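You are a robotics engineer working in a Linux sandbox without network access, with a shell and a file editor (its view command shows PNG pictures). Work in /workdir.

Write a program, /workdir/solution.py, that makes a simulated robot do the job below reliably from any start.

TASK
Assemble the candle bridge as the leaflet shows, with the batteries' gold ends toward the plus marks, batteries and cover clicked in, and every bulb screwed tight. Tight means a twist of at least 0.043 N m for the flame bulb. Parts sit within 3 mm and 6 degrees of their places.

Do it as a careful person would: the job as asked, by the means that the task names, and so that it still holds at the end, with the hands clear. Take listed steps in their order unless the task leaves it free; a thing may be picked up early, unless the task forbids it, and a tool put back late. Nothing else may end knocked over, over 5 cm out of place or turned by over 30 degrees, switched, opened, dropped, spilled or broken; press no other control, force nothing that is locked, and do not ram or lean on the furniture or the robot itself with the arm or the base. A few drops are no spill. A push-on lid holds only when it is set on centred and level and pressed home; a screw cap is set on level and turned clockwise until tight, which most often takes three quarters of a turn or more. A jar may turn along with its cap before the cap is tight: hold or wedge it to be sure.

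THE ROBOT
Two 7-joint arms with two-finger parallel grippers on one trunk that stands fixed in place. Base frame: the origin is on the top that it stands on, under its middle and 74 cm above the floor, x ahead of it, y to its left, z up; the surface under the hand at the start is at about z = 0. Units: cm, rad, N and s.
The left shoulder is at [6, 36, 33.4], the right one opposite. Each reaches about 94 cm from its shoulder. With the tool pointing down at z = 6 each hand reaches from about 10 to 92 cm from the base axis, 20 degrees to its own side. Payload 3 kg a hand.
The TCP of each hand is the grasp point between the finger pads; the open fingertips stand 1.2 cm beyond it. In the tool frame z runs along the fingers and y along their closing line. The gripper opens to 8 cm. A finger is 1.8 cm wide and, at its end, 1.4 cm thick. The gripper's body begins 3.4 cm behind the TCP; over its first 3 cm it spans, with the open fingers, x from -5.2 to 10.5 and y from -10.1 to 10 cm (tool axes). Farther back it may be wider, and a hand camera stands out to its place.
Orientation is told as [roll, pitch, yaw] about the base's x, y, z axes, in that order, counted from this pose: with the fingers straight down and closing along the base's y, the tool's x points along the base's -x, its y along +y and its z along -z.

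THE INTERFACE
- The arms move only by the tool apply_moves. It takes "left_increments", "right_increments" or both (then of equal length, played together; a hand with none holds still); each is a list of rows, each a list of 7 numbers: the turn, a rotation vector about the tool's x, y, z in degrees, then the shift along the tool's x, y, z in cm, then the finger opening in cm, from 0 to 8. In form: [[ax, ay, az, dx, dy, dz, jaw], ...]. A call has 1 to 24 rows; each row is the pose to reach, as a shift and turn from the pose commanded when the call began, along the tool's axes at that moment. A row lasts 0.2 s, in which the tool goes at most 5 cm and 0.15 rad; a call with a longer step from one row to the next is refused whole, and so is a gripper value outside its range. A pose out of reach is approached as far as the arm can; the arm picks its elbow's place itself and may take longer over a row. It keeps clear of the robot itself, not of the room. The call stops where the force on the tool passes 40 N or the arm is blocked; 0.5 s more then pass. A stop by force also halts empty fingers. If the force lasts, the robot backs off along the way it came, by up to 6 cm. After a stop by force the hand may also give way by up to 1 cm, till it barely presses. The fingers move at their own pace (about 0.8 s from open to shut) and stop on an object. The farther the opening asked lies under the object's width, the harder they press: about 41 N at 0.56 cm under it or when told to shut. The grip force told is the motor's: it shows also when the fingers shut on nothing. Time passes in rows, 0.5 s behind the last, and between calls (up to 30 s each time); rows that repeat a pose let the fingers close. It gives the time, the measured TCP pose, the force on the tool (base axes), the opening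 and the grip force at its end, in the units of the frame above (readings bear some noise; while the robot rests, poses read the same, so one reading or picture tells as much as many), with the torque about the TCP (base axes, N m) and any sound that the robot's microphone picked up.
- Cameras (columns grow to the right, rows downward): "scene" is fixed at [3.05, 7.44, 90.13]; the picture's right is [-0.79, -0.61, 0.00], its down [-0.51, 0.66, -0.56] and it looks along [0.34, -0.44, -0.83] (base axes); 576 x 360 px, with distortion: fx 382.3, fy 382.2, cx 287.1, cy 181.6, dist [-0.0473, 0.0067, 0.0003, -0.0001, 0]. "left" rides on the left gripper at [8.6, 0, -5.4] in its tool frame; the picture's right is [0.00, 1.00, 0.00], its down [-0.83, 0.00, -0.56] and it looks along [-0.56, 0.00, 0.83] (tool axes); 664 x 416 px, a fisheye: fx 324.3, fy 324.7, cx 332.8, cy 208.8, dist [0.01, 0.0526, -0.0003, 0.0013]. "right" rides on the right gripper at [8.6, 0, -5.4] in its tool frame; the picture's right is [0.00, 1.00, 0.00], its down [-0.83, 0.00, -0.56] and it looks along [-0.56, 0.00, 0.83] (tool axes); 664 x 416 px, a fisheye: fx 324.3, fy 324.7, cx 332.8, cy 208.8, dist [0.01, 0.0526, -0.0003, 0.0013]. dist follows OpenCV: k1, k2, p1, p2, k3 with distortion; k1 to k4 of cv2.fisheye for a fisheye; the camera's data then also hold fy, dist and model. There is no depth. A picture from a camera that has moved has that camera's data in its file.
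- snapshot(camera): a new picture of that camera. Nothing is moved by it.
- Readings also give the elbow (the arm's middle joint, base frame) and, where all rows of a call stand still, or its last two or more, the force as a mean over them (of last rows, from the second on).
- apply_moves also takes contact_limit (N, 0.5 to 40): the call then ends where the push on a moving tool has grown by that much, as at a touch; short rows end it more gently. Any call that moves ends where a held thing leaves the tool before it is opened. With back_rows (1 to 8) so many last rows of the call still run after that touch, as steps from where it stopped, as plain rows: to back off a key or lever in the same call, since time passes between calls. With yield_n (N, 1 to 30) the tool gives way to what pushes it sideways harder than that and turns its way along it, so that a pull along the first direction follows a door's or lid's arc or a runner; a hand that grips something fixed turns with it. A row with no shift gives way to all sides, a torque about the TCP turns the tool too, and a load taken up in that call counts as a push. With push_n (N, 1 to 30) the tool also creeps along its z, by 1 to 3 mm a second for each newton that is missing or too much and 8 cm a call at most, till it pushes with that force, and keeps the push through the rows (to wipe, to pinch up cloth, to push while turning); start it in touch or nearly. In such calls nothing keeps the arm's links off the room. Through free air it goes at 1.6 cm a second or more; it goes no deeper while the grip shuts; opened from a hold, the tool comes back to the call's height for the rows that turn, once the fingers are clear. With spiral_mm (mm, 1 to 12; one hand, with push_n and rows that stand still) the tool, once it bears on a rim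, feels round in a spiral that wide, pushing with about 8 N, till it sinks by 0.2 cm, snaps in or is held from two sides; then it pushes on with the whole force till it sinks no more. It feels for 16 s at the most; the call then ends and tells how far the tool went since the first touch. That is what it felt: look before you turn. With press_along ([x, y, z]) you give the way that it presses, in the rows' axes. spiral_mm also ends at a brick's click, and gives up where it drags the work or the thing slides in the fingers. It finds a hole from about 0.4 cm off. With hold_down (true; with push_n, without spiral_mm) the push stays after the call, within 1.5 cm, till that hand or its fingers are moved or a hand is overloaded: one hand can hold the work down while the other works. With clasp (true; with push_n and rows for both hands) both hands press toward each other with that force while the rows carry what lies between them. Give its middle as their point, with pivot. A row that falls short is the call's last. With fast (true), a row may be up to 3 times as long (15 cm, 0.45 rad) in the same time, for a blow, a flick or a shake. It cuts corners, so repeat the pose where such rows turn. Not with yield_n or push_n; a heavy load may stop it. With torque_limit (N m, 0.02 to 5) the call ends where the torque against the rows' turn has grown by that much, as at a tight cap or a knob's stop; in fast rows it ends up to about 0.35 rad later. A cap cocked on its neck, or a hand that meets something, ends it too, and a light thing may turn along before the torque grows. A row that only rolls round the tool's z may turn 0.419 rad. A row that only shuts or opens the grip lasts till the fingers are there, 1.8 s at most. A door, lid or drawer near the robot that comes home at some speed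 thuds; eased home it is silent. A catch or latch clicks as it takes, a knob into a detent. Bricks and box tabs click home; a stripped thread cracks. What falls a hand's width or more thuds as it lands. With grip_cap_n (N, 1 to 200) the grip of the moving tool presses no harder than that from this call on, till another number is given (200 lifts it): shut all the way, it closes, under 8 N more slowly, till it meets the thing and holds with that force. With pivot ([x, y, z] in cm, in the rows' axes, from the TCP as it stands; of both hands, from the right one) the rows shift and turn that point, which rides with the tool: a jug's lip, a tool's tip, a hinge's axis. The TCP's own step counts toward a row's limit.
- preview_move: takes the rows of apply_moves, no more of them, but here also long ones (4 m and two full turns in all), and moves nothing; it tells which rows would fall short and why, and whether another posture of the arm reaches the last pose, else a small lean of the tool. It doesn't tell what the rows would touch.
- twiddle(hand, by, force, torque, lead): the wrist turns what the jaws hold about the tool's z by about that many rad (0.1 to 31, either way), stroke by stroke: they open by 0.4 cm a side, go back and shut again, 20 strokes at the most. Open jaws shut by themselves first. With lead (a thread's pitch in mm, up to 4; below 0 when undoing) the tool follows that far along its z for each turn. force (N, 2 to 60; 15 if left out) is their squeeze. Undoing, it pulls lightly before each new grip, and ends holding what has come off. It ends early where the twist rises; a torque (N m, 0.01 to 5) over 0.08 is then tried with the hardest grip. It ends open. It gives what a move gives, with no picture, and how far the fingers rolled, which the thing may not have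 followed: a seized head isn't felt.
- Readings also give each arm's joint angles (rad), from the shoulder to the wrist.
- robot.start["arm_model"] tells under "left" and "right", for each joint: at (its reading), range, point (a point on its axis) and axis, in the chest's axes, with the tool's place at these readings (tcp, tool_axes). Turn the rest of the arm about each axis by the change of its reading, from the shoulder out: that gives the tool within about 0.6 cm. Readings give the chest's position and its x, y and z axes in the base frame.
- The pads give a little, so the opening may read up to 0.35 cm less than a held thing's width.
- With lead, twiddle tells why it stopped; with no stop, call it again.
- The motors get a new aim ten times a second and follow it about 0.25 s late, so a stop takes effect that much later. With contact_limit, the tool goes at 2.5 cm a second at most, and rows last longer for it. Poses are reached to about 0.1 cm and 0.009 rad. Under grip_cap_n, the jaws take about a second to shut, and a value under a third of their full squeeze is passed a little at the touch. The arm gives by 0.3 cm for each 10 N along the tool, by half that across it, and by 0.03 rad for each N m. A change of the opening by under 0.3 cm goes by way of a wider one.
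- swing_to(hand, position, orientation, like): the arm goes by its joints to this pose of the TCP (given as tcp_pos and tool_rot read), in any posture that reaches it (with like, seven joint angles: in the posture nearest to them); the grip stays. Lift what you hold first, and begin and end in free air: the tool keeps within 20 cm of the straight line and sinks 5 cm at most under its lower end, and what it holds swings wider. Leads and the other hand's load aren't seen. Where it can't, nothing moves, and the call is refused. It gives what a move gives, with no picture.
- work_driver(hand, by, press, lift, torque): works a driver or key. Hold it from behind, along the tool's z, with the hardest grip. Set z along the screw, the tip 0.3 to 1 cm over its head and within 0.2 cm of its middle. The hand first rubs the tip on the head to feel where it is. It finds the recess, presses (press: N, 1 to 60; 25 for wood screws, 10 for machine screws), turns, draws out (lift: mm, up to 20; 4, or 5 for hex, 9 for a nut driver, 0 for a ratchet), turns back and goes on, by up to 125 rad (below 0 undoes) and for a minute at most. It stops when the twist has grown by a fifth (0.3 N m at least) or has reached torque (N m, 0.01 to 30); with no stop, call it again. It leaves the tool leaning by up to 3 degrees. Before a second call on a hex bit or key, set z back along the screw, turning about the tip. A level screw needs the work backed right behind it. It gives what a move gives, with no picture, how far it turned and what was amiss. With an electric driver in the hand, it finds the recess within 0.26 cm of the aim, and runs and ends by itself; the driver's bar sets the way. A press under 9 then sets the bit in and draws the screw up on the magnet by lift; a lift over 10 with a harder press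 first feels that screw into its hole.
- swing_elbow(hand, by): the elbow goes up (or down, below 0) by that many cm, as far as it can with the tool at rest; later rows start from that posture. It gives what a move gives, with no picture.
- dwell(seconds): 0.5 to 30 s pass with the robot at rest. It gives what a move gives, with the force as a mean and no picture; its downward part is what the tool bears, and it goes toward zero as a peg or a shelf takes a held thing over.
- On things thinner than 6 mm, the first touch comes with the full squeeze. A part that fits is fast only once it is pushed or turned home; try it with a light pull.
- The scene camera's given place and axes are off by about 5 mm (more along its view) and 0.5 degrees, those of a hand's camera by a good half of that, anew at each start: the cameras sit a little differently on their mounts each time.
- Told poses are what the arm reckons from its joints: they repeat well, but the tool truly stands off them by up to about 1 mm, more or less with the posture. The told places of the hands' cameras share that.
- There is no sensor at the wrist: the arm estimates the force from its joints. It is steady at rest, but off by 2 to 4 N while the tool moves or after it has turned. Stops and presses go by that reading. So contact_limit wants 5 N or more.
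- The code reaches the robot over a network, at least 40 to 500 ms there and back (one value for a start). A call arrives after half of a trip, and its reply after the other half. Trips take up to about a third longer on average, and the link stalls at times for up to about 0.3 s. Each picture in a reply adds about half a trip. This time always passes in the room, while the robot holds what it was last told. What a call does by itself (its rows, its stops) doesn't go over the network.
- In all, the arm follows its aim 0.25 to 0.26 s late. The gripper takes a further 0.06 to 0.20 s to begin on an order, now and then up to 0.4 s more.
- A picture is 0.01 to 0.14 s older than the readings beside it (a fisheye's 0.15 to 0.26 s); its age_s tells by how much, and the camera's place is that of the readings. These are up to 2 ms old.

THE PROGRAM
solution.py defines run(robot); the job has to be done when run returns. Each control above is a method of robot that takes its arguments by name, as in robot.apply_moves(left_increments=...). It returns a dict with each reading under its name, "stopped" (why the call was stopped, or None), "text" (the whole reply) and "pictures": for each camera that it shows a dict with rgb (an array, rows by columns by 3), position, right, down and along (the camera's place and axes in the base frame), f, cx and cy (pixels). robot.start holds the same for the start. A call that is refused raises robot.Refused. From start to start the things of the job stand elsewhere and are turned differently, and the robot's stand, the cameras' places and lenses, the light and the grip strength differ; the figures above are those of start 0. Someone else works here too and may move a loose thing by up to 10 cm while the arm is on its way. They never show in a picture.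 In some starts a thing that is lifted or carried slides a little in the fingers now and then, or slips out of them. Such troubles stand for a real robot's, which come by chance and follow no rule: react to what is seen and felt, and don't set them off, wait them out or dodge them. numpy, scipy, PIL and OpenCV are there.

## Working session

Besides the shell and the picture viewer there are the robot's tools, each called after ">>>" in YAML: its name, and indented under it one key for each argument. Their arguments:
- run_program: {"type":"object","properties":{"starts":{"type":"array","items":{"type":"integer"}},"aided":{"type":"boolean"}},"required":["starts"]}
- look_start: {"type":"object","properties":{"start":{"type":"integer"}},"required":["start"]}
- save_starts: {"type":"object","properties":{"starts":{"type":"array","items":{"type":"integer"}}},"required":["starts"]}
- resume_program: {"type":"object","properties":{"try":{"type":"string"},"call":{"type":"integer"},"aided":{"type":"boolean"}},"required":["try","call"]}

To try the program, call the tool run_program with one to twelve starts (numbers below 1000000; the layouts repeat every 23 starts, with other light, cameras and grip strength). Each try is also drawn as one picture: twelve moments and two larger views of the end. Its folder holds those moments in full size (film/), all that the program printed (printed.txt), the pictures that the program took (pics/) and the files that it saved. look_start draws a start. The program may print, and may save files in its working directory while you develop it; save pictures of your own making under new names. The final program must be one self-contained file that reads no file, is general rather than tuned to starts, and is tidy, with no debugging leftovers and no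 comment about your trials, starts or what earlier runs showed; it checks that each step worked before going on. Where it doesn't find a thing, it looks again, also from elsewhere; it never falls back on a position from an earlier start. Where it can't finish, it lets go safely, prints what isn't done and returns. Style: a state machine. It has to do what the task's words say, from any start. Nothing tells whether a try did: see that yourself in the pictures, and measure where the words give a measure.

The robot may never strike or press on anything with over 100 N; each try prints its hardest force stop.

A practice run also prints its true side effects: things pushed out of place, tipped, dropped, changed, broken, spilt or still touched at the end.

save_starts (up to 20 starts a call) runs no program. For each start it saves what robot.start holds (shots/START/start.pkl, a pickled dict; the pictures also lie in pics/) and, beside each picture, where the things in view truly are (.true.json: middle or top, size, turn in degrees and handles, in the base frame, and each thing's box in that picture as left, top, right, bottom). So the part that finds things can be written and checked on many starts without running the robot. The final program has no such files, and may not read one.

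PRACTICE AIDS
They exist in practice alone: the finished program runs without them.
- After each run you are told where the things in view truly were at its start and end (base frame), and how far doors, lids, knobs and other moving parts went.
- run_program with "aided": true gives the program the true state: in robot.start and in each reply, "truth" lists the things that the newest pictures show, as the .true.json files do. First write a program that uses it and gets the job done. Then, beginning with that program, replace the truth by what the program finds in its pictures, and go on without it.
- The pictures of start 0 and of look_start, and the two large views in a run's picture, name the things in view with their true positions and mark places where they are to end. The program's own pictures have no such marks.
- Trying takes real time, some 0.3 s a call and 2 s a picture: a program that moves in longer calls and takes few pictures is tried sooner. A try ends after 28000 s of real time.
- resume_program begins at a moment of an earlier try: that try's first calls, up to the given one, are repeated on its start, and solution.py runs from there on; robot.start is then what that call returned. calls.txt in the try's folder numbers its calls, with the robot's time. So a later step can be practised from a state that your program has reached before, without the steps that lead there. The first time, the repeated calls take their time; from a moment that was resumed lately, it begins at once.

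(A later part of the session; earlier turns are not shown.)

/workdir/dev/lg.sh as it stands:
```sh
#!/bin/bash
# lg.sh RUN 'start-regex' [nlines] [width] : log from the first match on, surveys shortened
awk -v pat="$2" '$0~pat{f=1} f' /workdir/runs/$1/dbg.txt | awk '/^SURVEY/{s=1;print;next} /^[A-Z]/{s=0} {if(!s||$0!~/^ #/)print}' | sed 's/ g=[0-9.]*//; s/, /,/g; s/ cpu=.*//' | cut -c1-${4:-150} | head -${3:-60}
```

```bash
cd /workdir && cat src/g_scene.py src/i_hand.py
```

```text
# ---------------------------------------------------------------- the scene

# What the hands keep away from: the stand between the arms, its leaning mast and the way round behind that,
# the space under the leaflet, the wall, and the next workplace to the left.
STAND = Kind("stand", [rod(4.7, 0, 6, spacing=9), box((-11, 7.5), (-2.5, 2.5), (6, 10.5), spacing=9),
                       Solid([[x + front - 0.223 * z, y, z] for x, y, z in rod(3.6, 6, 110, spacing=90).corners
                              for front in (2.4, -50)], spacing=90)])
BEHIND_LEAFLET = Kind("leaflet", [box((0, 20), (-21, 21), (-1, 29.7), spacing=30)])
SURROUNDINGS = Kind("surroundings", [box((36, 60), (-150, 150), (0, 150), spacing=90),
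                                     box((-17, 17), (45, 110), (0, 3), spacing=90),
                                     box((-17, 17), (52, 110), (0, 16), spacing=90),
                                     box((16, 36), (50, 110), (0, 27), spacing=90)])
BASES = {"left": vec(6, 36), "right": vec(6, -36)}


class Seat:
    """Where a part is to end, in the bridge's frame. From `entry` above that the part meets the bridge,
    and `drops` tells how little each height above it is liked as the one at which the part is let go."""

    def __init__(self, kind, place, entry, drops):
        self.kind, self.entry, self.drops = kind, entry, drops
        self.pose = Pose(vec(*place), LYING if kind is BATTERY else np.eye(3))
        self.name = f"{kind.name} at {place[0]:+.0f} cm"
        self.empty()

    def empty(self):
        """Rings and sleeves are fast once they are on; the other parts have to be pressed or turned home."""
        self.filled, self.fast, self.done = False, self.kind in (RING, SLEEVE), False


def leaflet_steps():
    """The seats in the leaflet's order; the outer posts come first, which leaves the hand most room."""
    return [*(Seat(BATTERY, (x, BOX_Y, 2.6), 1.7, {0.95: 0, 1.85: 0.3}) for x in (-2.8, 2.8)),
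            Seat(COVER, (0, BOX_Y, 2.75), 2.7, {0.65: 0, 1.2: 1.5, 2.6: 5}),
            *(Seat(RING, (x, y, top - POST_LENGTH + 0.55), 7.0, {3.6: 0, 4.6: 0.25, 5.6: 0.5}) for x, y, top in POSTS),
            *(Seat(SLEEVE, (x, y, top - POST_LENGTH + 4.0), 5.9, {0.6: 0, 2.0: 0.25, 3.6: 0.5}) for x, y, top in POSTS),
            *(Seat(BULB, (x, y, top + 1.6), 1.0, {0.6: 0}) for x, y, top in POSTS)]


class Scene:
    """What is known of the things on the table."""

    def __init__(self, bridge, mat, leaflet):
        self.bridge, self.mat, self.leaflet = bridge, mat, leaflet
        self.keep_out = [Thing(STAND, level_pose(0, 0, 0, 0)), Thing(BEHIND_LEAFLET, leaflet.pose), Thing(SURROUNDINGS, mat.pose)]
        self.seats = leaflet_steps()
        self.loose = []
        self.clutter = Clutter()
        self.stale = True

    def take_stock(self, views, held):
        """Finds the loose parts that are still needed, besides the one that is held, and the clutter."""
        self.loose = []
        for kind in (COVER, SLEEVE, BATTERY, BULB, RING):
            count = sum(seat.kind is kind and not seat.filled for seat in self.seats) - bool(held and held.kind is kind)
            if count:
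                self.loose += find(kind, count, views, self.things(), self.on_workplace, 0.12)
        self.clutter.update(views, self.things())
        self.stale = False

    def part_at(self, seat):
        return Thing(seat.kind, self.bridge.pose.times(seat.pose))

    def things(self, *but):
        """All that may hide something or be in the way, but for the given things and seats."""
        seated = [self.part_at(seat) for seat in self.seats if seat.filled and seat not in but]
        return [thing for thing in (self.bridge, self.leaflet, *seated, *self.loose) if thing not in but]

    def on_workplace(self, places):
        local = self.mat.pose.local(places)[..., :2]
        return np.all((local > (-46, -54)) & (local < (36, 45)), -1)

    def distance(self, points, but=None, within=2.0):
        """How far the points lie from everything on the table."""
        flat = points.reshape(-1, 3)
        x, y, z = np.ascontiguousarray(flat.T)
        level = Thing(but.kind, at_rest(but, 0.4) or but.pose).foot if isinstance(but, Thing) else 0
        gaps = self.clutter.distance(flat, level)
        for thing in (*self.things(but, self.leaflet), *self.keep_out):
            corners = thing.pose.apply(thing.kind.corners)
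            low, high = corners.min(0) - within, corners.max(0) + within
            near = np.flatnonzero((x > low[0]) & (x < high[0]) & (y > low[1]) & (y < high[1]) & (z < high[2]))
            if len(near):
                gaps[near] = np.minimum(gaps[near], thing.distance(flat[near], within))
        return np.minimum(gaps, within).reshape(points.shape[:-1])

    def clearance(self, points, but=None):
        """The least room that each row of points of a hand has, also from the table and the arms' bases."""
        z = points[..., 2]
        columns = [norm(points[..., :2] - base) - np.interp(z, (15, 19, 40, 50), (10.5, 8.8, 8.8, 0)) for base in BASES.values()]
        return np.min([self.distance(points, but), *columns, np.where(z < 0.1, -1, z + 0.8)], 0).min(-1)

    def way_out(self):
        """A short, free way by which the seats get clearly farther from a base that is too near; or None."""
        seats = self.bridge.pose.apply([seat.pose.p for seat in self.seats])
        wanted = vec(*(25 if seat.kind in (BATTERY, COVER) else 23 for seat in self.seats))
        plate = self.bridge.pose.apply(BRIDGE.solids[1].edges[:, 0])

        def lack(shift):
            places = (seats + shift)[:, :2]
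            return np.max([13 - norm(places), *(wanted - norm(places - base) for base in BASES.values())])

        def is_free(shift):
            gaps = self.distance(plate + np.linspace(0, shift, 6)[:, None], self.bridge).min(1)
            return gaps.min() > min(gaps[0] - 0.1, 0.8)

        shifts = [length * way for length in (4.5, 3.5) for way in turn(UP, np.radians(np.arange(0, 360, 10)))[:, 0]]
        gaining = sorted((shift for shift in shifts if max(lack(shift), 0) + 1.5 < lack(0)), key=lack)
        return next(filter(is_free, gaining), None)

    def lying_on(self, part):
        """The loose parts that would be taken along if this one were lifted."""
        lifted = [Thing(part.kind, part.pose.raised(by)) for by in (0.8, 2.0)]
        return [other for other in self.loose if other is not part and norm(other.pose.p - part.pose.p) < 10
                and any(overlap(thing, other) > 0.25 for thing in lifted)]

    def in_the_way(self, part):
        """The loose parts that lie on this one, else those close by, the nearest first."""
        near = [other for other in self.loose if other is not part and norm(other.pose.p - part.pose.p) < 11]
        return self.lying_on(part) or sorted(near, key=lambda other: norm(other.pose.p - part.pose.p))

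    def free_spots(self, part, count=8):
        """Bare places near the part that both hands reach, the best first."""
        points = FLOOR[::5, ::5][self.on_workplace(FLOOR[::5, ::5])]
        floor, above = (self.distance(points + z * UP, within=11) for z in (0.5, 6))
        radii = np.array([norm(points[:, :2] - base) for base in BASES.values()])
        cost = (0.15 * np.maximum(np.abs(radii - 53) - 20, 0).sum(0) - 0.4 * np.minimum(floor, 6) - 0.2 * above
                + 0.01 * norm(points - part.pose.p) + np.where((floor > part.kind.radius + 0.5) & (points[:, 0] > 12), 0, np.inf))
        spots = []
        while len(spots) < count and np.isfinite(cost.min()):
            spots.append(points[cost.argmin()])
            cost[norm(points - spots[-1]) < 7] = np.inf
        return spots


# ---------------------------------------------------------------- the robot

SQUEEZE = {BATTERY: 25, COVER: 25, RING: 20, SLEEVE: 20, BULB: 15}   # N
TIGHT = 0.06   # N m, with a margin over the twist that is asked for
PITCH = 1.5    # mm, of the bulbs' thread


class Refusal(Trouble):
    """The robot did not take a call."""


class Link:
    """Passes calls on to the robot; keeps its newest readings and what its microphone has heard."""

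    def __init__(self, robot):
        self.robot, self.readings, self.heard = robot, dict(robot.start), ""

    def call(self, control, **arguments):
        try:
            reply = getattr(self.robot, control)(**arguments)
        except self.robot.Refused as refusal:
            raise Refusal(f"{control} was refused: {refusal}") from None
        self.readings.update(reply)
        self.heard += "".join(row for row in reply["text"].splitlines() if row.startswith("heard"))
        return reply


class Hand:
    """One arm with its gripper and camera."""

    def __init__(self, link, name):
        self.link, self.name, self.jaw = link, name, 8.0
        self.held = None   # the part in the fingers, in the tool's frame
        start = link.readings
        self.arm = Arm(start["arm_model"][name], Pose(vec(*start["chest position"]), np.array(start["chest axes"]).T))
        self.camera = Camera(start["pictures"][name], self.pose)

    def reading(self, key):
        return np.array(self.link.readings[f"{self.name}_{key}"], float)

    @property
    def pose(self):
        return Pose(self.reading("tcp_pos"), Rotation.from_euler("xyz", self.reading("tool_rot")).as_matrix() @ TOOL_DOWN)

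    @property
    def q(self):
        return self.reading("joint angles")

    @property
    def opening(self):
        return float(self.reading("opening"))

    def play(self, poses, **options):
        """Plays the poses as rows, till a touch or the end of the arm's reach."""
        for first in range(0, len(poses), 24):
            steps = [self.pose.inverse().times(pose) for pose in poses[first:first + 24]]
            rows = [[*np.degrees(to_rotvec(step.R)).tolist(), *step.p.tolist(), self.jaw] for step in steps]
            reply = self.link.call("apply_moves", **{f"{self.name}_increments": rows}, **options)
            if reply["stopped"] and "as was asked" not in reply["stopped"]:
                raise Trouble(reply["stopped"])
            if reply["stopped"] or "out of reach" in reply["text"]:
                break

    def move(self, pose):
        """Goes straight to the pose; downward it goes slowly, and stops at a touch."""
        self.play(line([self.pose, pose], 2.5), **({"contact_limit": 15} if pose.p[2] < self.pose.p[2] - 0.5 else {}))
        distance, angle = self.pose.gap(pose)
        if distance > 0.5 or angle > 0.06:
            raise Trouble("the hand does not get to its pose")

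    def feel(self, pose, force, step=0.5):
        """Goes toward the pose till it meets something; tells by how much it fell short."""
        self.play(line([self.pose, pose], step), contact_limit=force)
        return self.pose.gap(pose)[0]

    def set_jaw(self, opening, **options):
        self.jaw = min(float(opening), 8.0)
        self.play([self.pose] * 2, **options)

    def swing(self, q, pose=None, splits=4):
        """Goes by the joints to a posture. A swing that bows far off its straight line or is refused is halved;
        the shortest go by rows."""
        goal, middle = pose or self.arm.pose(q), (self.q + q) / 2
        way = self.arm.joints(np.linspace(self.q, q, 12))[2]
        if norm(way - np.linspace(way[0], way[-1], 12)).max() < 9 and way[[0, -1], 2].min() - way[:, 2].min() < 3:
            angles = Rotation.from_matrix(goal.R @ TOOL_DOWN).as_euler("xyz")
            with contextlib.suppress(Refusal):
                reply = self.link.call("swing_to", hand=self.name, position=goal.p.tolist(), orientation=angles.tolist(),
                                       like=q.tolist())
                if reply["stopped"]:
                    raise Trouble(reply["stopped"])
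                return
        if splits and np.abs(q - middle).max() > 0.1:
            self.swing(middle, None, splits - 1)
            self.swing(q, pose, splits - 1)
        else:
            self.move(goal)
            if np.abs(self.q - q).max() > 0.5:
                raise Trouble("the arm does not get into the posture")

    def look(self):
        self.link.call("dwell", seconds=0.5)
        rgb = self.link.call("snapshot", camera=self.name)["pictures"][self.name]["rgb"]
        return View(rgb, self.camera, self.pose, self.opening, self.held)

    def twist(self, stroke):
        """One stroke of turning a bulb clockwise; tells how far the fingers rolled, and whether it was tight."""
        reply = self.link.call("twiddle", hand=self.name, by=stroke, force=SQUEEZE[BULB], torque=TIGHT, lead=PITCH)
        self.jaw = self.opening
        tight = "torque asked for" in (reply["stopped"] or "")
        return reply["fingers rolled"], tight
```

>>> run_program:
  starts: [115,120,121,123,127,131,133,137]
  aided: true

```text
start 115: the program ran to its end; ended at 2022 s after 846 calls; force stops 0; side effects: none; picture: runs/029_start115/film.png
truly, at the start (base frame, cm): candle bridge middle [32.7, -46.1, 7.4], turned -25.0 degrees; drip ring middle [22.4, -18.3, 0.6], turned -45.0 degrees; candle sleeve middle [17.8, -24.1, 2.9], turned -177.0 degrees; drip ring middle [58.8, -11.9, 0.6], turned -32.0 degrees; candle sleeve middle [26.4, -13.4, 1.0], turned -24.0 degrees; drip ring middle [32.1, -15.6, 0.6], turned 96.0 degrees; candle sleeve middle [41.8, -30.3, 2.9], turned 148.0 degrees; drip ring middle [42.7, -14.9, 0.6], turned 26.0 degrees; candle sleeve middle [65.1, -19.2, 1.0], turned -40.0 degrees; drip ring middle [68.4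, -14.3, 0.6], turned 75.0 degrees; candle sleeve middle [49.0, -13.5, 1.0], turned -96.0 degrees; flame bulb middle [45.3, -62.0, 2.6], turned 53.0 degrees; flame bulb middle [27.0, -63.0, 2.6], turned 63.0 degrees; flame bulb middle [30.2, -89.0, 2.6], turned 119.0 degrees; flame bulb middle [50.8, -64.4, 2.6], turned 25.0 degrees; flame bulb middle [36.0, -78.6, 2.6], turned 0.0 degrees
truly, at the end (base frame, cm): candle bridge middle [35.1, -47.0, 7.4], turned -27.0 degrees; drip ring middle [26.0, -38.4, 4.0], turned -115.0 degrees; candle sleeve middle [47.3, -49.3, 7.4], turned 88.0 degrees; drip ring middle [47.3, -49.3, 4.0], turned 177.0 degrees; candle sleeve middle [42.0, -46.6, 9.6], turned -26.0 degrees; drip ring middle [31.4, -41.2, 6.2], turned -131.0 degrees; candle sleeve middle [26.0, -38.4, 7.4], turned 24.0 degrees; drip ring middle [42.0, -46.6, 6.2], turned -26.0 degrees; candle sleeve middle [36.7, -43.9, 11.8], turned -100.0 degrees; drip ring middle [36.6, -43.9, 8.4], turned -128.0 degrees; candle sleeve middle [31.3, -41.2, 9.6], turned 125.0 degrees; flame bulb middle [26.0, -38.5, 12.0], turned 175.0 degrees; flame bulb middle [36.7, -43.9, 16.4], turned -53.0 degrees; flame bulb middle [42.0, -46.6, 14.2], turned 105.0 degrees; flame bulb middle [47.4, -49.3, 12.0], turned 31.0 degrees; flame bulb middle [31.3, -41.2, 14.2], turned 15.0 degrees
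done: battery at -3 cm
done: battery at +3 cm
done: cover at +0 cm
done: drip ring at -12 cm
done: drip ring at +12 cm
done: drip ring at -6 cm
done: drip ring at +6 cm
done: drip ring at +0 cm
done: sleeve at -12 cm
done: sleeve at +12 cm
done: sleeve at -6 cm
done: sleeve at +6 cm
done: sleeve at +0 cm
done: bulb at -12 cm
done: bulb at +12 cm
done: bulb at -6 cm
done: bulb at +6 cm
done: bulb at +0 cm
the candle bridge is assembled

start 120: the program ran to its end; ended at 492 s after 246 calls; force stops 0; side effects: none; picture: runs/029_start120/film.png
truly, at the start (base frame, cm): candle bridge middle [28.6, -39.2, 7.4], turned -91.0 degrees; drip ring middle [23.7, -9.4, 0.6], turned -22.0 degrees; candle sleeve middle [42.9, -23.3, 2.9], turned 168.0 degrees; drip ring middle [16.6, -13.9, 0.6], turned 66.0 degrees; candle sleeve middle [21.7, -0.9, 2.9], turned -129.0 degrees; drip ring middle [65.8, -11.0, 0.6], turned -88.0 degrees; candle sleeve middle [18.8, -45.0, 2.9], turned -118.0 degrees; drip ring middle [31.3, -4.7, 0.6], turned 59.0 degrees; candle sleeve middle [54.5, -13.3, 2.9], turned -105.0 degrees; drip ring middle [49.6, -25.3, 0.6], turned 50.0 degrees; candle sleeve middle [48.9, -47.5, 2.9], turned 81.0 degrees; flame bulb middle [15.8, -73.9, 2.6], turned -73.0 degrees; flame bulb middle [42.6, -30.4, 2.6], turned -104.0 degrees; flame bulb middle [39.0, -51.8, 2.6], turned 153.0 degrees; flame bulb middle [44.6, -39.8, 2.6], turned -29.0 degrees; battery middle [60.1, -74.8, 1.3], turned 160.0 degrees
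truly, at the end (base frame, cm): candle bridge middle [30.7, -36.6, 7.4], turned -90.0 degrees; drip ring middle [23.7, -9.4, 0.6], turned -22.0 degrees; candle sleeve middle [42.9, -23.3, 2.9], turned 168.0 degrees; drip ring middle [16.6, -13.9, 0.6], turned 66.0 degrees; candle sleeve middle [21.7, -0.9, 2.9], turned -129.0 degrees; drip ring middle [65.8, -11.0, 0.6], turned -88.0 degrees; candle sleeve middle [18.8, -45.0, 2.9], turned -118.0 degrees; drip ring middle [31.3, -4.7, 0.6], turned 59.0 degrees; candle sleeve middle [54.5, -13.3, 2.9], turned -105.0 degrees; drip ring middle [49.6, -25.3, 0.6], turned 50.0 degrees; candle sleeve middle [48.9, -47.5, 2.9], turned 81.0 degrees; flame bulb middle [15.8, -73.9, 2.6], turned -73.0 degrees; flame bulb middle [42.6, -30.4, 2.6], turned -104.0 degrees; flame bulb middle [39.0, -51.8, 2.6], turned 153.0 degrees; flame bulb middle [44.6, -39.8, 2.6], turned -29.0 degrees; battery middle [73.5, -67.6, 1.3], turned -87.0 degrees
done: battery at -3 cm
carry: stopped (right hand): the held thing left the tool; the commanded pose is now the measured one
no way to the battery at +3 cm yet
no way to the battery at +3 cm yet
no way to the battery at +3 cm yet
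no way to the battery at +3 cm yet
no way to the battery at +3 cm yet
not done: battery at +3 cm, cover at +0 cm, drip ring at -12 cm, drip ring at +12 cm, drip ring at -6 cm, drip ring at +6 cm, drip ring at +0 cm, sleeve at -12 cm, sleeve at +12 cm, sleeve at -6 cm, sleeve at +6 cm, sleeve at +0 cm, bulb at -12 cm, bulb at +12 cm, bulb at -6 cm, bulb at +6 cm, bulb at +0 cm

start 121: the program ran to its end; ended at 2168 s after 835 calls; force stops 1, the hardest at 40 N; side effects: none; picture: runs/029_start121/film.png
truly, at the start (base frame, cm): candle bridge middle [12.8, -15.8, 7.4], turned 7.0 degrees; drip ring middle [5.8, 18.4, 0.6], turned 123.0 degrees; candle sleeve middle [43.6, 1.9, 2.9], turned 179.0 degrees; drip ring middle [34.7, 20.2, 0.6], turned 3.0 degrees; candle sleeve middle [17.9, 24.1, 2.9], turned 156.0 degrees; drip ring middle [51.6, 20.7, 0.6], turned 105.0 degrees; candle sleeve middle [18.5, -0.1, 2.9], turned -63.0 degrees; drip ring middle [30.2, 7.4, 0.6], turned 10.0 degrees; candle sleeve middle [31.0, 1.0, 2.9], turned 17.0 degrees; drip ring middle [43.9, 23.6, 0.6], turned 163.0 degrees; candle sleeve middle [11.0, 12.4, 2.9], turned -85.0 degrees; flame bulb middle [43.4, -7.5, 2.6], turned 122.0 degrees; flame bulb middle [38.8, -15.8, 2.6], turned 102.0 degrees; flame bulb middle [13.8, -2.2, 2.6], turned 157.0 degrees; flame bulb middle [40.5, -48.8, 2.6], turned -71.0 degrees; flame bulb middle [37.0, -7.4, 2.6], turned -138.0 degrees
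truly, at the end (base frame, cm): candle bridge middle [14.3, -11.3, 7.4], turned 6.0 degrees; drip ring middle [13.9, -7.8, 8.4], turned -73.0 degrees; candle sleeve middle [25.9, -6.5, 7.4], turned -165.0 degrees; drip ring middle [19.9, -7.1, 6.2], turned 166.0 degrees; candle sleeve middle [13.9, -7.8, 11.8], turned -70.0 degrees; drip ring middle [2.0, -9.1, 4.0], turned 31.0 degrees; candle sleeve middle [7.9, -8.5, 9.6], turned -156.0 degrees; drip ring middle [25.8, -6.5, 4.0], turned -155.0 degrees; candle sleeve middle [2.0, -9.2, 7.4], turned 3.0 degrees; drip ring middle [7.9, -8.5, 6.2], turned -33.0 degrees; candle sleeve middle [19.9, -7.2, 9.6], turned -86.0 degrees; flame bulb middle [25.8, -6.5, 12.0], turned 20.0 degrees; flame bulb middle [2.0, -9.2, 12.0], turned 16.0 degrees; flame bulb middle [13.9, -7.8, 16.4], turned 175.0 degrees; flame bulb middle [19.9, -7.2, 14.2], turned -9.0 degrees; flame bulb middle [8.0, -8.5, 14.2], turned -105.0 degrees
done: battery at -3 cm
align: the hand does not get to its pose
done: battery at +3 cm
done: cover at +0 cm
done: drip ring at -12 cm
done: drip ring at +12 cm
done: drip ring at -6 cm
done: drip ring at +6 cm
done: drip ring at +0 cm
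done: sleeve at -12 cm
done: sleeve at +12 cm
done: sleeve at -6 cm
done: sleeve at +6 cm
done: sleeve at +0 cm
done: bulb at -12 cm
done: bulb at +12 cm
done: bulb at -6 cm
done: bulb at +6 cm
done: bulb at +0 cm
the candle bridge is assembled

start 123: the program ran to its end; ended at 1856 s after 786 calls; force stops 0; side effects: none; picture: runs/029_start123/film.png
truly, at the start (base frame, cm): candle bridge middle [22.1, -19.7, 7.4], turned -5.0 degrees; drip ring middle [24.3, 16.8, 0.6], turned 14.0 degrees; drip ring middle [56.6, 10.5, 0.6], turned 53.0 degrees; candle sleeve middle [50.7, -14.0, 2.9], turned -51.0 degrees; drip ring middle [28.1, -3.0, 0.6], turned 110.0 degrees; candle sleeve middle [50.8, -24.7, 2.9], turned -16.0 degrees; drip ring middle [54.8, 18.5, 0.6], turned 94.0 degrees; candle sleeve middle [57.5, 13.8, 2.9], turned -52.0 degrees; drip ring middle [40.5, -4.4, 0.6], turned -174.0 degrees; candle sleeve middle [60.1, 7.0, 1.0], turned 48.0 degrees; flame bulb middle [58.1, -51.0, 2.6], turned 143.0 degrees; flame bulb middle [55.7, -46.5, 2.6], turned -64.0 degrees; flame bulb middle [38.9, -32.9, 2.6], turned 175.0 degrees; flame bulb middle [47.7, -56.6, 2.6], turned 165.0 degrees; flame bulb middle [45.0, -16.8, 2.6], turned -23.0 degrees; battery middle [31.7, -33.5, 1.3], turned -15.0 degrees
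truly, at the end (base frame, cm): candle bridge middle [25.4, -16.7, 7.4], turned -6.0 degrees; drip ring middle [31.6, -13.9, 6.2], turned -60.0 degrees; candle sleeve middle [31.7, -13.9, 9.6], turned 87.0 degrees; drip ring middle [25.7, -13.2, 8.4], turned 80.0 degrees; candle sleeve middle [37.6, -14.5, 7.4], turned 99.0 degrees; drip ring middle [13.8, -11.9, 4.0], turned 170.0 degrees; candle sleeve middle [19.8, -12.6, 9.6], turned -132.0 degrees; drip ring middle [19.7, -12.6, 6.2], turned 94.0 degrees; candle sleeve middle [13.8, -12.0, 7.4], turned 113.0 degrees; drip ring middle [37.6, -14.5, 4.0], turned 66.0 degrees; candle sleeve middle [25.7, -13.2, 11.8], turned -23.0 degrees; flame bulb middle [25.7, -13.3, 16.4], turned 42.0 degrees; flame bulb middle [37.7, -14.5, 12.0], turned 89.0 degrees; flame bulb middle [13.8, -12.0, 12.0], turned -61.0 degrees; flame bulb middle [31.7, -13.9, 14.2], turned -86.0 degrees; flame bulb middle [19.8, -12.6, 14.2], turned -139.0 degrees
done: battery at -3 cm
done: battery at +3 cm
done: cover at +0 cm
done: drip ring at -12 cm
done: drip ring at +12 cm
done: drip ring at -6 cm
done: drip ring at +6 cm
done: drip ring at +0 cm
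done: sleeve at -12 cm
done: sleeve at +12 cm
done: sleeve at -6 cm
done: sleeve at +6 cm
done: sleeve at +0 cm
done: bulb at -12 cm
done: bulb at +12 cm
done: bulb at -6 cm
done: bulb at +6 cm
done: bulb at +0 cm
the candle bridge is assembled

start 127: the program ran to its end; ended at 1878 s after 803 calls; force stops 0; side effects: none; picture: runs/029_start127/film.png
truly, at the start (base frame, cm): candle bridge middle [24.9, -22.4, 7.4], turned -79.0 degrees; drip ring middle [9.2, -8.8, 0.6], turned 124.0 degrees; candle sleeve middle [12.2, -15.7, 2.9], turned 16.0 degrees; drip ring middle [58.8, 12.7, 0.6], turned 97.0 degrees; candle sleeve middle [42.8, -22.0, 2.9], turned -95.0 degrees; drip ring middle [-1.5, -10.1, 0.6], turned -86.0 degrees; candle sleeve middle [48.6, 4.9, 2.9], turned 144.0 degrees; drip ring middle [50.8, 7.5, 0.6], turned -7.0 degrees; candle sleeve middle [25.4, 12.1, 2.9], turned 137.0 degrees; drip ring middle [42.1, -12.5, 0.6], turned -48.0 degrees; candle sleeve middle [37.6, 7.7, 2.9], turned -156.0 degrees; flame bulb middle [37.8, -19.1, 2.6], turned -155.0 degrees; flame bulb middle [40.2, -35.3, 2.6], turned 16.0 degrees; flame bulb middle [9.1, -20.4, 2.6], turned -61.0 degrees; battery middle [45.1, -29.4, 1.3], turned 86.0 degrees; battery middle [18.4, -65.2, 1.3], turned 141.0 degrees
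truly, at the end (base frame, cm): candle bridge middle [29.1, -22.2, 7.4], turned -78.0 degrees; drip ring middle [31.4, -15.7, 6.2], turned 113.0 degrees; candle sleeve middle [33.8, -27.4, 9.6], turned 30.0 degrees; drip ring middle [35.0, -33.3, 4.0], turned 8.0 degrees; candle sleeve middle [31.3, -15.7, 9.6], turned -124.0 degrees; drip ring middle [32.5, -21.5, 8.4], turned -100.0 degrees; candle sleeve middle [30.1, -9.8, 7.4], turned -123.0 degrees; drip ring middle [33.8, -27.4, 6.2], turned -81.0 degrees; candle sleeve middle [32.5, -21.5, 11.8], turned 138.0 degrees; drip ring middle [30.0, -9.8, 4.0], turned -145.0 degrees; candle sleeve middle [35.1, -33.3, 7.4], turned 23.0 degrees; flame bulb middle [31.3, -15.7, 14.2], turned 131.0 degrees; flame bulb middle [30.1, -9.8, 12.0], turned 171.0 degrees; flame bulb middle [35.0, -33.3, 12.0], turned -27.0 degrees; flame bulb middle [32.6, -21.5, 16.4], turned -74.0 degrees; flame bulb middle [33.8, -27.4, 14.2], turned 110.0 degrees
done: battery at -3 cm
done: battery at +3 cm
done: cover at +0 cm
done: drip ring at -12 cm
done: drip ring at +12 cm
done: drip ring at -6 cm
done: drip ring at +6 cm
done: drip ring at +0 cm
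done: sleeve at -12 cm
done: sleeve at +12 cm
done: sleeve at -6 cm
done: sleeve at +6 cm
done: sleeve at +0 cm
done: bulb at -12 cm
done: bulb at +12 cm
done: bulb at -6 cm
done: bulb at +6 cm
done: bulb at +0 cm
the candle bridge is assembled

start 131: the program ran to its end; ended at 2396 s after 900 calls; force stops 0; side effects: none; picture: runs/029_start131/film.png
truly, at the start (base frame, cm): candle bridge middle [26.9, -29.5, 7.4], turned 98.0 degrees; drip ring middle [7.1, -20.1, 0.6], turned -156.0 degrees; candle sleeve middle [44.2, 1.3, 2.9], turned -85.0 degrees; drip ring middle [9.6, -5.7, 0.6], turned -42.0 degrees; candle sleeve middle [16.3, -1.4, 2.9], turned -35.0 degrees; drip ring middle [39.5, -20.4, 0.6], turned 99.0 degrees; candle sleeve middle [15.3, -23.0, 2.9], turned -21.0 degrees; drip ring middle [29.4, 1.2, 0.6], turned 91.0 degrees; candle sleeve middle [28.5, -9.4, 2.9], turned -144.0 degrees; drip ring middle [66.1, -0.8, 0.6], turned -66.0 degrees; candle sleeve middle [65.3, 0.2, 4.0], turned -137.0 degrees; flame bulb middle [16.2, -54.4, 2.6], turned 94.0 degrees; flame bulb middle [22.8, -59.7, 2.6], turned 36.0 degrees; flame bulb middle [38.6, -32.2, 2.6], turned -80.0 degrees; flame bulb middle [60.3, -61.5, 2.6], turned 76.0 degrees; flame bulb middle [42.5, -43.3, 2.6], turned -112.0 degrees
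truly, at the end (base frame, cm): candle bridge middle [26.9, -29.1, 7.4], turned 98.0 degrees; drip ring middle [24.4, -35.5, 6.2], turned 67.0 degrees; candle sleeve middle [21.7, -17.7, 7.4], turned 169.0 degrees; drip ring middle [22.6, -23.7, 6.2], turned 48.0 degrees; candle sleeve middle [22.6, -23.8, 9.6], turned -113.0 degrees; drip ring middle [25.2, -41.5, 4.0], turned 176.0 degrees; candle sleeve middle [23.4, -29.7, 11.8], turned -48.0 degrees; drip ring middle [21.8, -17.8, 4.0], turned -89.0 degrees; candle sleeve middle [24.3, -35.6, 9.6], turned 142.0 degrees; drip ring middle [23.5, -29.6, 8.4], turned 115.0 degrees; candle sleeve middle [25.2, -41.5, 7.4], turned 115.0 degrees; flame bulb middle [23.5, -29.7, 16.4], turned 173.0 degrees; flame bulb middle [24.3, -35.6, 14.2], turned 80.0 degrees; flame bulb middle [25.2, -41.5, 12.0], turned -45.0 degrees; flame bulb middle [22.6, -23.7, 14.2], turned -175.0 degrees; flame bulb middle [21.7, -17.8, 12.0], turned -47.0 degrees
done: battery at -3 cm
done: battery at +3 cm
done: cover at +0 cm
done: drip ring at -12 cm
done: drip ring at +12 cm
done: drip ring at -6 cm
done: drip ring at +6 cm
no way to the drip ring at +0 cm yet
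done: drip ring at +0 cm
done: sleeve at -12 cm
done: sleeve at +12 cm
done: sleeve at -6 cm
done: sleeve at +6 cm
pick: the hand met something on its way to the sleeve
done: sleeve at +0 cm
done: bulb at -12 cm
done: bulb at +12 cm
done: bulb at -6 cm
done: bulb at +6 cm
done: bulb at +0 cm
the candle bridge is assembled

start 133: the program ran to its end; ended at 1933 s after 810 calls; force stops 0; side effects: none; picture: runs/029_start133/film.png
truly, at the start (base frame, cm): candle bridge middle [20.2, -57.7, 7.4], turned -176.0 degrees; drip ring middle [39.5, -44.2, 0.6], turned 55.0 degrees; candle sleeve middle [37.7, -20.8, 2.9], turned -29.0 degrees; drip ring middle [22.0, -36.7, 0.6], turned 152.0 degrees; candle sleeve middle [27.8, -21.1, 2.9], turned -179.0 degrees; drip ring middle [63.9, -20.3, 0.6], turned 132.0 degrees; candle sleeve middle [45.0, -14.2, 4.0], turned -141.0 degrees; drip ring middle [33.8, -21.0, 0.6], turned -165.0 degrees; candle sleeve middle [19.7, -33.3, 2.9], turned 36.0 degrees; drip ring middle [44.7, -14.9, 0.6], turned -98.0 degrees; candle sleeve middle [45.9, -39.0, 2.9], turned 112.0 degrees; flame bulb middle [8.3, -68.8, 2.6], turned 40.0 degrees; flame bulb middle [12.6, -70.3, 2.6], turned -176.0 degrees; flame bulb middle [63.5, -82.0, 2.6], turned -65.0 degrees; flame bulb middle [44.0, -58.2, 2.6], turned 82.0 degrees; flame bulb middle [39.1, -88.1, 2.6], turned 46.0 degrees
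truly, at the end (base frame, cm): candle bridge middle [24.2, -59.5, 7.4], turned -176.0 degrees; drip ring middle [36.4, -62.1, 4.0], turned 174.0 degrees; candle sleeve middle [12.5, -63.9, 7.4], turned -166.0 degrees; drip ring middle [18.5, -63.5, 6.2], turned 112.0 degrees; candle sleeve middle [18.5, -63.5, 9.6], turned 51.0 degrees; drip ring middle [12.5, -63.9, 4.0], turned -99.0 degrees; candle sleeve middle [30.5, -62.6, 9.6], turned -112.0 degrees; drip ring middle [30.5, -62.6, 6.2], turned -22.0 degrees; candle sleeve middle [24.4, -63.0, 11.8], turned 5.0 degrees; drip ring middle [24.5, -63.0, 8.4], turned -144.0 degrees; candle sleeve middle [36.4, -62.1, 7.4], turned -175.0 degrees; flame bulb middle [24.5, -63.0, 16.4], turned 100.0 degrees; flame bulb middle [18.5, -63.5, 14.2], turned -160.0 degrees; flame bulb middle [36.4, -62.1, 12.0], turned -2.0 degrees; flame bulb middle [30.4, -62.6, 14.2], turned 9.0 degrees; flame bulb middle [12.5, -63.9, 12.0], turned 48.0 degrees
done: battery at -3 cm
done: battery at +3 cm
done: cover at +0 cm
done: drip ring at -12 cm
done: drip ring at +12 cm
done: drip ring at -6 cm
done: drip ring at +6 cm
done: drip ring at +0 cm
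done: sleeve at -12 cm
done: sleeve at +12 cm
done: sleeve at -6 cm
done: sleeve at +6 cm
done: sleeve at +0 cm
done: bulb at -12 cm
done: bulb at +12 cm
done: bulb at -6 cm
done: bulb at +6 cm
done: bulb at +0 cm
the candle bridge is assembled

start 137: the program ran to its end; ended at 575 s after 273 calls; force stops 0; side effects: none; picture: runs/029_start137/film.png
truly, at the start (base frame, cm): candle bridge middle [33.3, -28.5, 7.4], turned -90.0 degrees; drip ring middle [12.0, 0.4, 0.6], turned -142.0 degrees; candle sleeve middle [43.7, 6.3, 2.9], turned -153.0 degrees; drip ring middle [23.0, 3.8, 0.6], turned 8.0 degrees; candle sleeve middle [44.9, -11.5, 2.9], turned -29.0 degrees; drip ring middle [22.2, -20.3, 0.6], turned -15.0 degrees; candle sleeve middle [16.9, 3.8, 2.9], turned -118.0 degrees; drip ring middle [39.2, 2.9, 0.6], turned -54.0 degrees; candle sleeve middle [49.3, 5.0, 2.9], turned -27.0 degrees; drip ring middle [48.2, -13.9, 0.6], turned 113.0 degrees; candle sleeve middle [24.9, 9.9, 2.9], turned 88.0 degrees; flame bulb middle [12.5, -23.6, 2.6], turned 35.0 degrees; flame bulb middle [18.8, -16.4, 2.6], turned -147.0 degrees; flame bulb middle [35.5, -57.7, 2.6], turned 85.0 degrees; flame bulb middle [23.3, -27.6, 2.6], turned -143.0 degrees; flame bulb middle [60.3, -65.2, 2.6], turned -20.0 degrees
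truly, at the end (base frame, cm): candle bridge middle [33.3, -28.5, 7.4], turned -90.0 degrees; drip ring middle [12.0, 0.4, 0.6], turned -142.0 degrees; candle sleeve middle [43.7, 6.3, 2.9], turned -153.0 degrees; drip ring middle [23.0, 3.8, 0.6], turned 8.0 degrees; candle sleeve middle [44.9, -11.5, 2.9], turned -29.0 degrees; drip ring middle [22.2, -20.3, 0.6], turned -15.0 degrees; candle sleeve middle [16.9, 3.8, 2.9], turned -118.0 degrees; drip ring middle [39.2, 2.9, 0.6], turned -54.0 degrees; candle sleeve middle [49.3, 5.0, 2.9], turned -27.0 degrees; drip ring middle [48.2, -13.9, 0.6], turned 113.0 degrees; candle sleeve middle [24.9, 9.9, 2.9], turned 88.0 degrees; flame bulb middle [12.5, -23.6, 2.6], turned 35.0 degrees; flame bulb middle [18.8, -16.4, 2.6], turned -147.0 degrees; flame bulb middle [35.5, -57.7, 2.6], turned 85.0 degrees; flame bulb middle [23.3, -27.6, 2.6], turned -143.0 degrees; flame bulb middle [60.3, -65.2, 2.6], turned -20.0 degrees
done: battery at -3 cm
not done: battery at +3 cm, cover at +0 cm, drip ring at -12 cm, drip ring at +12 cm, drip ring at -6 cm, drip ring at +6 cm, drip ring at +0 cm, sleeve at -12 cm, sleeve at +12 cm, sleeve at -6 cm, sleeve at +6 cm, sleeve at +0 cm, bulb at -12 cm, bulb at +12 cm, bulb at -6 cm, bulb at +6 cm, bulb at +0 cm
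```

```bash
cd /workdir && dev/lg.sh 029_start137 'CHECK battery at -3' 130 170
```

```text
CHECK battery at -3 cm
 #59 snap 13 
   bridge agree=0.74 p=[33.39,-28.41,0.02] err=[0.09,0.09,0.02] tilt=0 yaw=-89.9/-90.0
   battery ev=0.57 ag=0.88 p=[29.77,-25.54,3.31] ax=[0.02,-1.0,0.02]  off=[-0.02,0.08,0.69]
PRESS battery at -3 cm
 #60 swing r t=114 p=[33.32,-16.78,16.36] r=[-0.12,-0.3,0.41] F=[1.7,-0.4,-1.0] o=5.54 [-0.7,0.1,1.7,2.6,2.3,-0.5,-1.8] 
 #61 swing r t=116 p=[56.74,-22.32,22.94] r=[0.32,-0.62,-0.04] F=[1.8,1.1,-1.8] o=5.54 [-0.5,0.0,0.9,2.4,1.7,0.0,-1.4] 
 #62 swing r t=119 p=[67.13,-41.84,34.26] r=[0.56,-0.62,-0.33] F=[2.2,1.2,-2.0] o=5.54 [-0.7,0.0,0.6,2.2,1.1,0.5,-0.9] 
 #63 swing r t=122 p=[56.89,-67.81,41.99] r=[0.44,-0.37,-0.58] F=[2.0,0.6,-1.9] o=5.54 [-0.4,-0.0,-0.3,2.0,0.6,0.9,-0.5] 
 #64 swing r t=125 p=[25.11,-87.53,43.61] r=[0.1,0.05,-1.2] F=[0.2,2.5,-0.2] o=5.54 [0.2,-0.1,-1.4,1.8,0.0,1.4,-0.0] 
 #65 swing l t=127 p=[53.58,68.23,43.91] r=[0.05,-0.07,0.86] F=[-0.1,0.8,0.3] o=7.99 [1.1,-0.1,-1.7,1.8,-0.1,1.3,0.3] 
 #66 swing l t=130 p=[66.01,34.17,43.43] r=[0.11,-0.23,0.5] F=[-2.5,0.4,1.6] o=7.99 [1.2,0.1,-1.1,1.8,-0.2,1.2,0.6] 
 #67 swing l t=132 p=[58.75,-1.61,33.31] r=[0.11,-0.34,0.1] F=[-1.9,-0.4,1.1] o=7.99 [1.2,0.3,-0.6,1.8,-0.2,0.9,0.9] 
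 #68 swing l t=134 p=[30.3,-25.74,18.45] r=[0.0,-0.26,-0.26] F=[-1.9,-0.1,-0.3] o=7.99 [1.4,0.5,-0.2,1.9,-0.2,0.7,1.2] 
 #69 swing l t=136 p=[30.34,-25.7,10.81] r=[0.0,-0.26,-0.26] F=[-0.9,-0.7,1.3] o=7.99 [1.4,0.6,-0.2,1.9,-0.2,0.5,1.2] 
 #70 apply l t=138 p=[30.34,-25.7,10.81] r=[0.0,-0.26,-0.26] F=[-0.9,-0.9,1.6] o=0.0  
 #71 apply* l t=140 p=[30.34,-25.81,7.75] r=[0.0,-0.26,-0.26] F=[0.5,0.0,0.0] o=0.0  
 #72 apply* l t=144 p=[30.34,-25.84,5.19] r=[-0.0,-0.26,-0.26] F=[0.9,1.1,5.5] o=0.0  ['heard: snap']
 #73 apply l t=145 p=[30.3,-25.67,7.51] r=[0.0,-0.26,-0.26] F=[0.1,0.0,-2.5] o=0.0  
 #74 apply l t=147 p=[30.29,-25.63,12.58] r=[0.0,-0.26,-0.26] F=[-0.5,0.4,-2.5] o=6.01  
CHECK battery at -3 cm
 #76 snap 14 
   bridge agree=0.77 p=[33.34,-28.44,-0.04] err=[0.04,0.06,-0.04] tilt=0 yaw=-90.0/-90.0
   battery ev=0.50 ag=0.76 p=[29.72,-25.57,2.46] ax=[0.01,-1.0,-0.01]  off=[-0.03,0.07,-0.1]
CHOOSE battery at -3 cm
   right cost=4.8 battery at [14.8,-49.6,1.3] grip=18 ASIDE
LOOK battery at +3 cm
 #77 swing l t=153 p=[30.34,-25.55,30.02] r=[0.0,-0.26,-0.26] F=[-0.3,0.6,-1.9] o=6.01 [1.3,0.3,-0.1,1.8,-0.2,0.9,1.1] 
 #78 swing l t=155 p=[57.68,-0.72,37.84] r=[0.09,-0.3,0.11] F=[-1.0,1.4,-1.2] o=6.01 [1.3,0.2,-0.6,1.8,-0.2,1.0,0.9] 
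 #79 swing l t=157 p=[65.88,34.09,43.54] r=[0.11,-0.22,0.5] F=[-0.7,1.3,-2.2] o=6.01 [1.3,0.1,-1.2,1.8,-0.1,1.2,0.6] 
 #80 swing l t=159 p=[53.37,68.39,44.11] r=[0.04,-0.07,0.87] F=[-1.1,0.9,-2.2] o=6.01 [1.1,0.0,-1.7,1.8,-0.1,1.3,0.3] 
 #81 swing l t=161 p=[25.69,88.0,39.19] r=[-0.07,0.13,1.19] F=[-0.4,1.6,-2.1] o=6.01 [1.1,-0.1,-2.3,1.8,-0.0,1.4,0.0] 
 #82 swing r t=165 p=[23.09,-94.9,42.05] r=[-0.6,-0.17,-0.55] F=[-1.3,1.7,1.3] o=5.54 [0.0,-0.2,-1.2,2.1,-0.8,0.8,-0.1] 
 #83 swing r t=167 p=[34.64,-85.65,40.18] r=[-0.96,0.13,0.48] F=[0.2,-1.3,2.6] o=5.54 [-0.3,-0.3,-0.9,2.3,-1.6,0.2,-0.3] 
 #84 swing r t=169 p=[14.99,-49.76,6.05] r=[0.0,0.0,2.3] F=[1.4,-0.9,-2.3] o=5.54 [-0.7,0.1,-0.5,2.9,-2.7,-0.1,-0.9] 
 #86 snap 15 
   battery ev=0.07 ag=0.69 p=[14.82,-49.48,1.29] ax=[-0.67,0.75,0.0]  
CHOOSE battery at +3 cm
SURVEY battery at +3 cm
   bridge agree=0.71 p=[33.35,-28.51,0.06] err=[0.05,-0.01,0.06] tilt=0 yaw=-89.9/-90.0
   battery ev=0.00 ag=0.22 p=[29.76,-31.32,2.66] ax=[0.0,-1.0,0.0]  
CHOOSE battery at +3 cm
   right cost=4.7 battery at [14.9,-49.7,1.3] grip=18 ASIDE
LOOK battery at +3 cm
 #117 swing l t=236 p=[50.44,49.11,41.16] r=[-0.17,0.33,0.2] F=[2.2,0.0,-2.3] o=6.01 [0.7,-0.1,-1.0,1.9,0.0,1.6,-0.0] 
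 #118 swing l t=239 p=[25.6,88.12,39.12] r=[-0.07,0.13,1.19] F=[-0.4,0.9,-1.8] o=6.01 [1.1,-0.1,-2.3,1.8,-0.0,1.4,0.0] 
 #119 swing r t=242 p=[22.81,-95.02,41.66] r=[-0.59,-0.15,-0.55] F=[-2.0,0.8,2.4] o=5.54 [-0.0,-0.1,-1.1,2.1,-0.8,0.8,-0.2] 
 #120 swing r t=244 p=[34.35,-85.98,39.72] r=[-0.96,0.13,0.47] F=[-0.3,0.2,1.9] o=5.54 [-0.2,-0.3,-0.9,2.3,-1.6,0.2,-0.3] 
 #121 swing r t=246 p=[15.02,-49.77,6.04] r=[0.0,0.0,2.3] F=[3.1,0.7,-2.5] o=5.54 [-0.7,0.1,-0.5,2.9,-2.7,-0.1,-0.9] 
 #123 snap 24 
   battery ev=0.08 ag=0.69 p=[14.83,-49.47,1.29] ax=[-0.66,0.75,0.0]  
CHOOSE battery at +3 cm
SURVEY battery at +3 cm
   bridge agree=0.76 p=[33.34,-28.52,0.05] err=[0.04,-0.02,0.05] tilt=0 yaw=-90.0/-90.0
   battery ev=0.02 ag=0.18 p=[29.74,-31.33,2.65] ax=[0.0,-1.0,0.0]  
CHOOSE battery at +3 cm
   right cost=4.8 battery at [14.8,-49.6,1.3] grip=18 ASIDE
LOOK battery at +3 cm
 #153 swing l t=312 p=[47.08,49.06,38.49] r=[-0.29,0.39,0.15] F=[1.6,0.0,-3.4] o=6.01 [0.8,-0.2,-1.1,2.0,0.0,1.7,-0.1] 
 #154 swing l t=315 p=[25.55,88.11,39.14] r=[-0.07,0.13,1.2] F=[-0.8,2.1,-2.3] o=6.01 [1.1,-0.1,-2.3,1.8,-0.0,1.4,0.0] 
 #155 swing r t=318 p=[23.19,-94.85,42.02] r=[-0.6,-0.17,-0.54] F=[0.0,1.5,3.1] o=5.54 [-0.1,-0.2,-1.1,2.1,-0.8,0.8,-0.1] 
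 #156 swing r t=320 p=[34.71,-85.57,40.17] r=[-0.96,0.13,0.48] F=[-0.3,0.1,2.6] o=5.54 [-0.2,-0.3,-0.9,2.3,-1.6,0.2,-0.3] 
 #157 swing r t=323 p=[14.95,-49.75,6.01] r=[-0.0,-0.0,2.31] F=[2.0,0.0,-2.0] o=5.54 [-0.7,0.1,-0.5,2.9,-2.6,-0.1,-0.9] 
 #159 snap 33 
   battery ev=0.07 ag=0.66 p=[14.82,-49.48,1.29] ax=[-0.66,0.75,0.0]  
CHOOSE battery at +3 cm
SURVEY battery at +3 cm
   bridge agree=0.72 p=[33.35,-28.49,0.04] err=[0.05,0.01,0.04] tilt=0 yaw=-89.9/-90.0
   battery ev=0.01 ag=0.21 p=[29.76,-31.3,2.64] ax=[0.0,-1.0,0.0]  
CHOOSE battery at +3 cm
   right cost=4.8 battery at [14.9,-49.6,1.3] grip=18 ASIDE
LOOK battery at +3 cm
 #190 swing l t=395 p=[46.72,53.46,39.35] r=[-0.24,0.37,0.28] F=[1.5,-0.2,-3.3] o=6.01 [0.6,-0.2,-1.0,2.0,0.0,1.6,-0.0] 
 #191 swing l t=398 p=[25.6,88.11,39.15] r=[-0.08,0.13,1.2] F=[-0.4,0.6,-1.8] o=6.01 [1.1,-0.1,-2.3,1.8,-0.0,1.4,0.0] 
 #192 swing r t=401 p=[23.41,-94.82,42.11] r=[-0.6,-0.16,-0.54] F=[-0.1,1.3,2.5] o=5.54 [-0.0,-0.2,-1.1,2.1,-0.8,0.8,-0.1] 
 #193 swing r t=404 p=[34.79,-85.55,40.19] r=[-0.97,0.13,0.48] F=[-1.3,-0.2,2.5] o=5.54 [-0.2,-0.3,-0.9,2.3,-1.6,0.2,-0.2] 
 #194 swing r t=406 p=[14.99,-49.76,6.02] r=[-0.0,-0.0,2.31] F=[1.4,-1.2,-2.8] o=5.54 [-0.7,0.1,-0.5,2.9,-2.6,-0.1,-0.9] 
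 #196 snap 42 
   battery ev=0.07 ag=0.76 p=[14.81,-49.45,1.29] ax=[-0.66,0.75,0.0]  
CHOOSE battery at +3 cm
SURVEY battery at +3 cm
   bridge agree=0.73 p=[33.31,-28.52,0.04] err=[0.01,-0.02,0.04] tilt=0 yaw=-89.9/-90.0
   battery ev=0.00 ag=0.27 p=[29.72,-31.33,2.64] ax=[0.0,-1.0,0.0]  
CHOOSE battery at +3 cm
   right cost=4.8 battery at [14.8,-49.6,1.3] grip=18 ASIDE
LOOK battery at +3 cm
 #226 swing l t=472 p=[50.81,47.02,39.77] r=[-0.16,0.37,0.18] F=[1.9,-0.7,-3.7] o=6.01 [0.9,-0.2,-1.2,1.9,0.0,1.6,0.0] 
 #227 swing l t=475 p=[25.67,88.02,39.1] r=[-0.07,0.13,1.19] F=[-1.4,1.4,-2.0] o=6.01 [1.0,-0.1,-2.2,1.8,-0.0,1.4,0.0] 
 #228 swing r t=478 p=[23.15,-94.98,41.8] r=[-0.6,-0.16,-0.55] F=[-0.8,-0.1,2.2] o=5.54 [-0.0,-0.2,-1.2,2.1,-0.8,0.8,-0.1] 
 #229 swing r t=481 p=[34.56,-85.8,40.01] r=[-0.96,0.13,0.48] F=[-0.8,0.9,2.0] o=5.54 [-0.3,-0.3,-0.9,2.3,-1.6,0.2,-0.3] 
 #230 swing r t=483 p=[15.0,-49.71,6.08] r=[0.0,0.01,2.3] F=[2.4,-0.3,-1.8] o=5.54 [-0.7,0.1,-0.5,2.9,-2.7,-0.1,-0.8] 
 #232 snap 51 
   battery ev=0.08 ag=0.70 p=[14.83,-49.48,1.29] ax=[-0.66,0.75,0.0]  
CHOOSE battery at +3 cm
SURVEY battery at +3 cm
   bridge agree=0.72 p=[33.32,-28.52,0.05] err=[0.02,-0.02,0.05] tilt=0 yaw=-89.9/-90.0
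   battery ev=0.01 ag=0.20 p=[29.72,-31.32,2.65] ax=[0.0,-1.0,0.0]  
CHOOSE battery at +3 cm
   right cost=4.9 battery at [14.8,-49.6,1.3] grip=18 ASIDE
LOOK battery at +3 cm
 #263 swing l t=555 p=[45.1,52.49,38.04] r=[-0.31,0.4,0.23] F=[1.3,0.3,-4.1] o=6.01 [0.7,-0.3,-1.1,2.0,0.0,1.7,-0.1] 
 #264 swing l t=558 p=[25.64,88.08,39.18] r=[-0.07,0.13,1.19] F=[-0.2,1.3,-2.1] o=6.01 [1.1,-0.1,-2.2,1.8,-0.0,1.4,0.0] 
 #265 swing r t=561 p=[23.37,-94.87,42.16] r=[-0.6,-0.17,-0.53] F=[0.0,0.3,1.9] o=5.54 [-0.0,-0.2,-1.1,2.1,-0.8,0.8,-0.1] 
 #266 swing r t=563 p=[34.77,-85.52,40.29] r=[-0.96,0.13,0.49] F=[-0.2,0.4,1.4] o=5.54 [-0.2,-0.3,-0.9,2.3,-1.6,0.2,-0.3] 
 #267 swing r t=565 p=[14.94,-49.77,6.05] r=[0.0,0.0,2.31] F=[2.5,-1.2,-2.3] o=5.54 [-0.7,0.1,-0.5,2.9,-2.7,-0.1,-0.8] 
 #269 snap 60 
   battery ev=0.07 ag=0.72 p=[14.83,-49.48,1.29] ax=[-0.66,0.75,0.0]  
CHOOSE battery at +3 cm
SURVEY battery at +3 cm
FINISH battery at +3 cm
 #270 swing r t=570 p=[33.9,-86.02,39.61] r=[-0.94,0.13,0.48] F=[-1.0,-0.6,1.0] o=5.54 [-0.2,-0.3,-0.9,2.3,-1.5,0.2,-0.3] 
 #271 swing r t=572 p=[23.01,-94.85,41.56] r=[-0.57,-0.16,-0.53] F=[-0.4,2.1,2.2] o=5.54 [-0.0,-0.2,-1.2,2.1,-0.7,0.8,-0.2] 
 #272 swing r t=574 p=[24.96,-87.64,43.66] r=[0.1,0.04,-1.19] F=[1.2,2.5,0.9] o=5.54 [0.2,-0.1,-1.4,1.8,0.0,1.4,-0.0] 
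```

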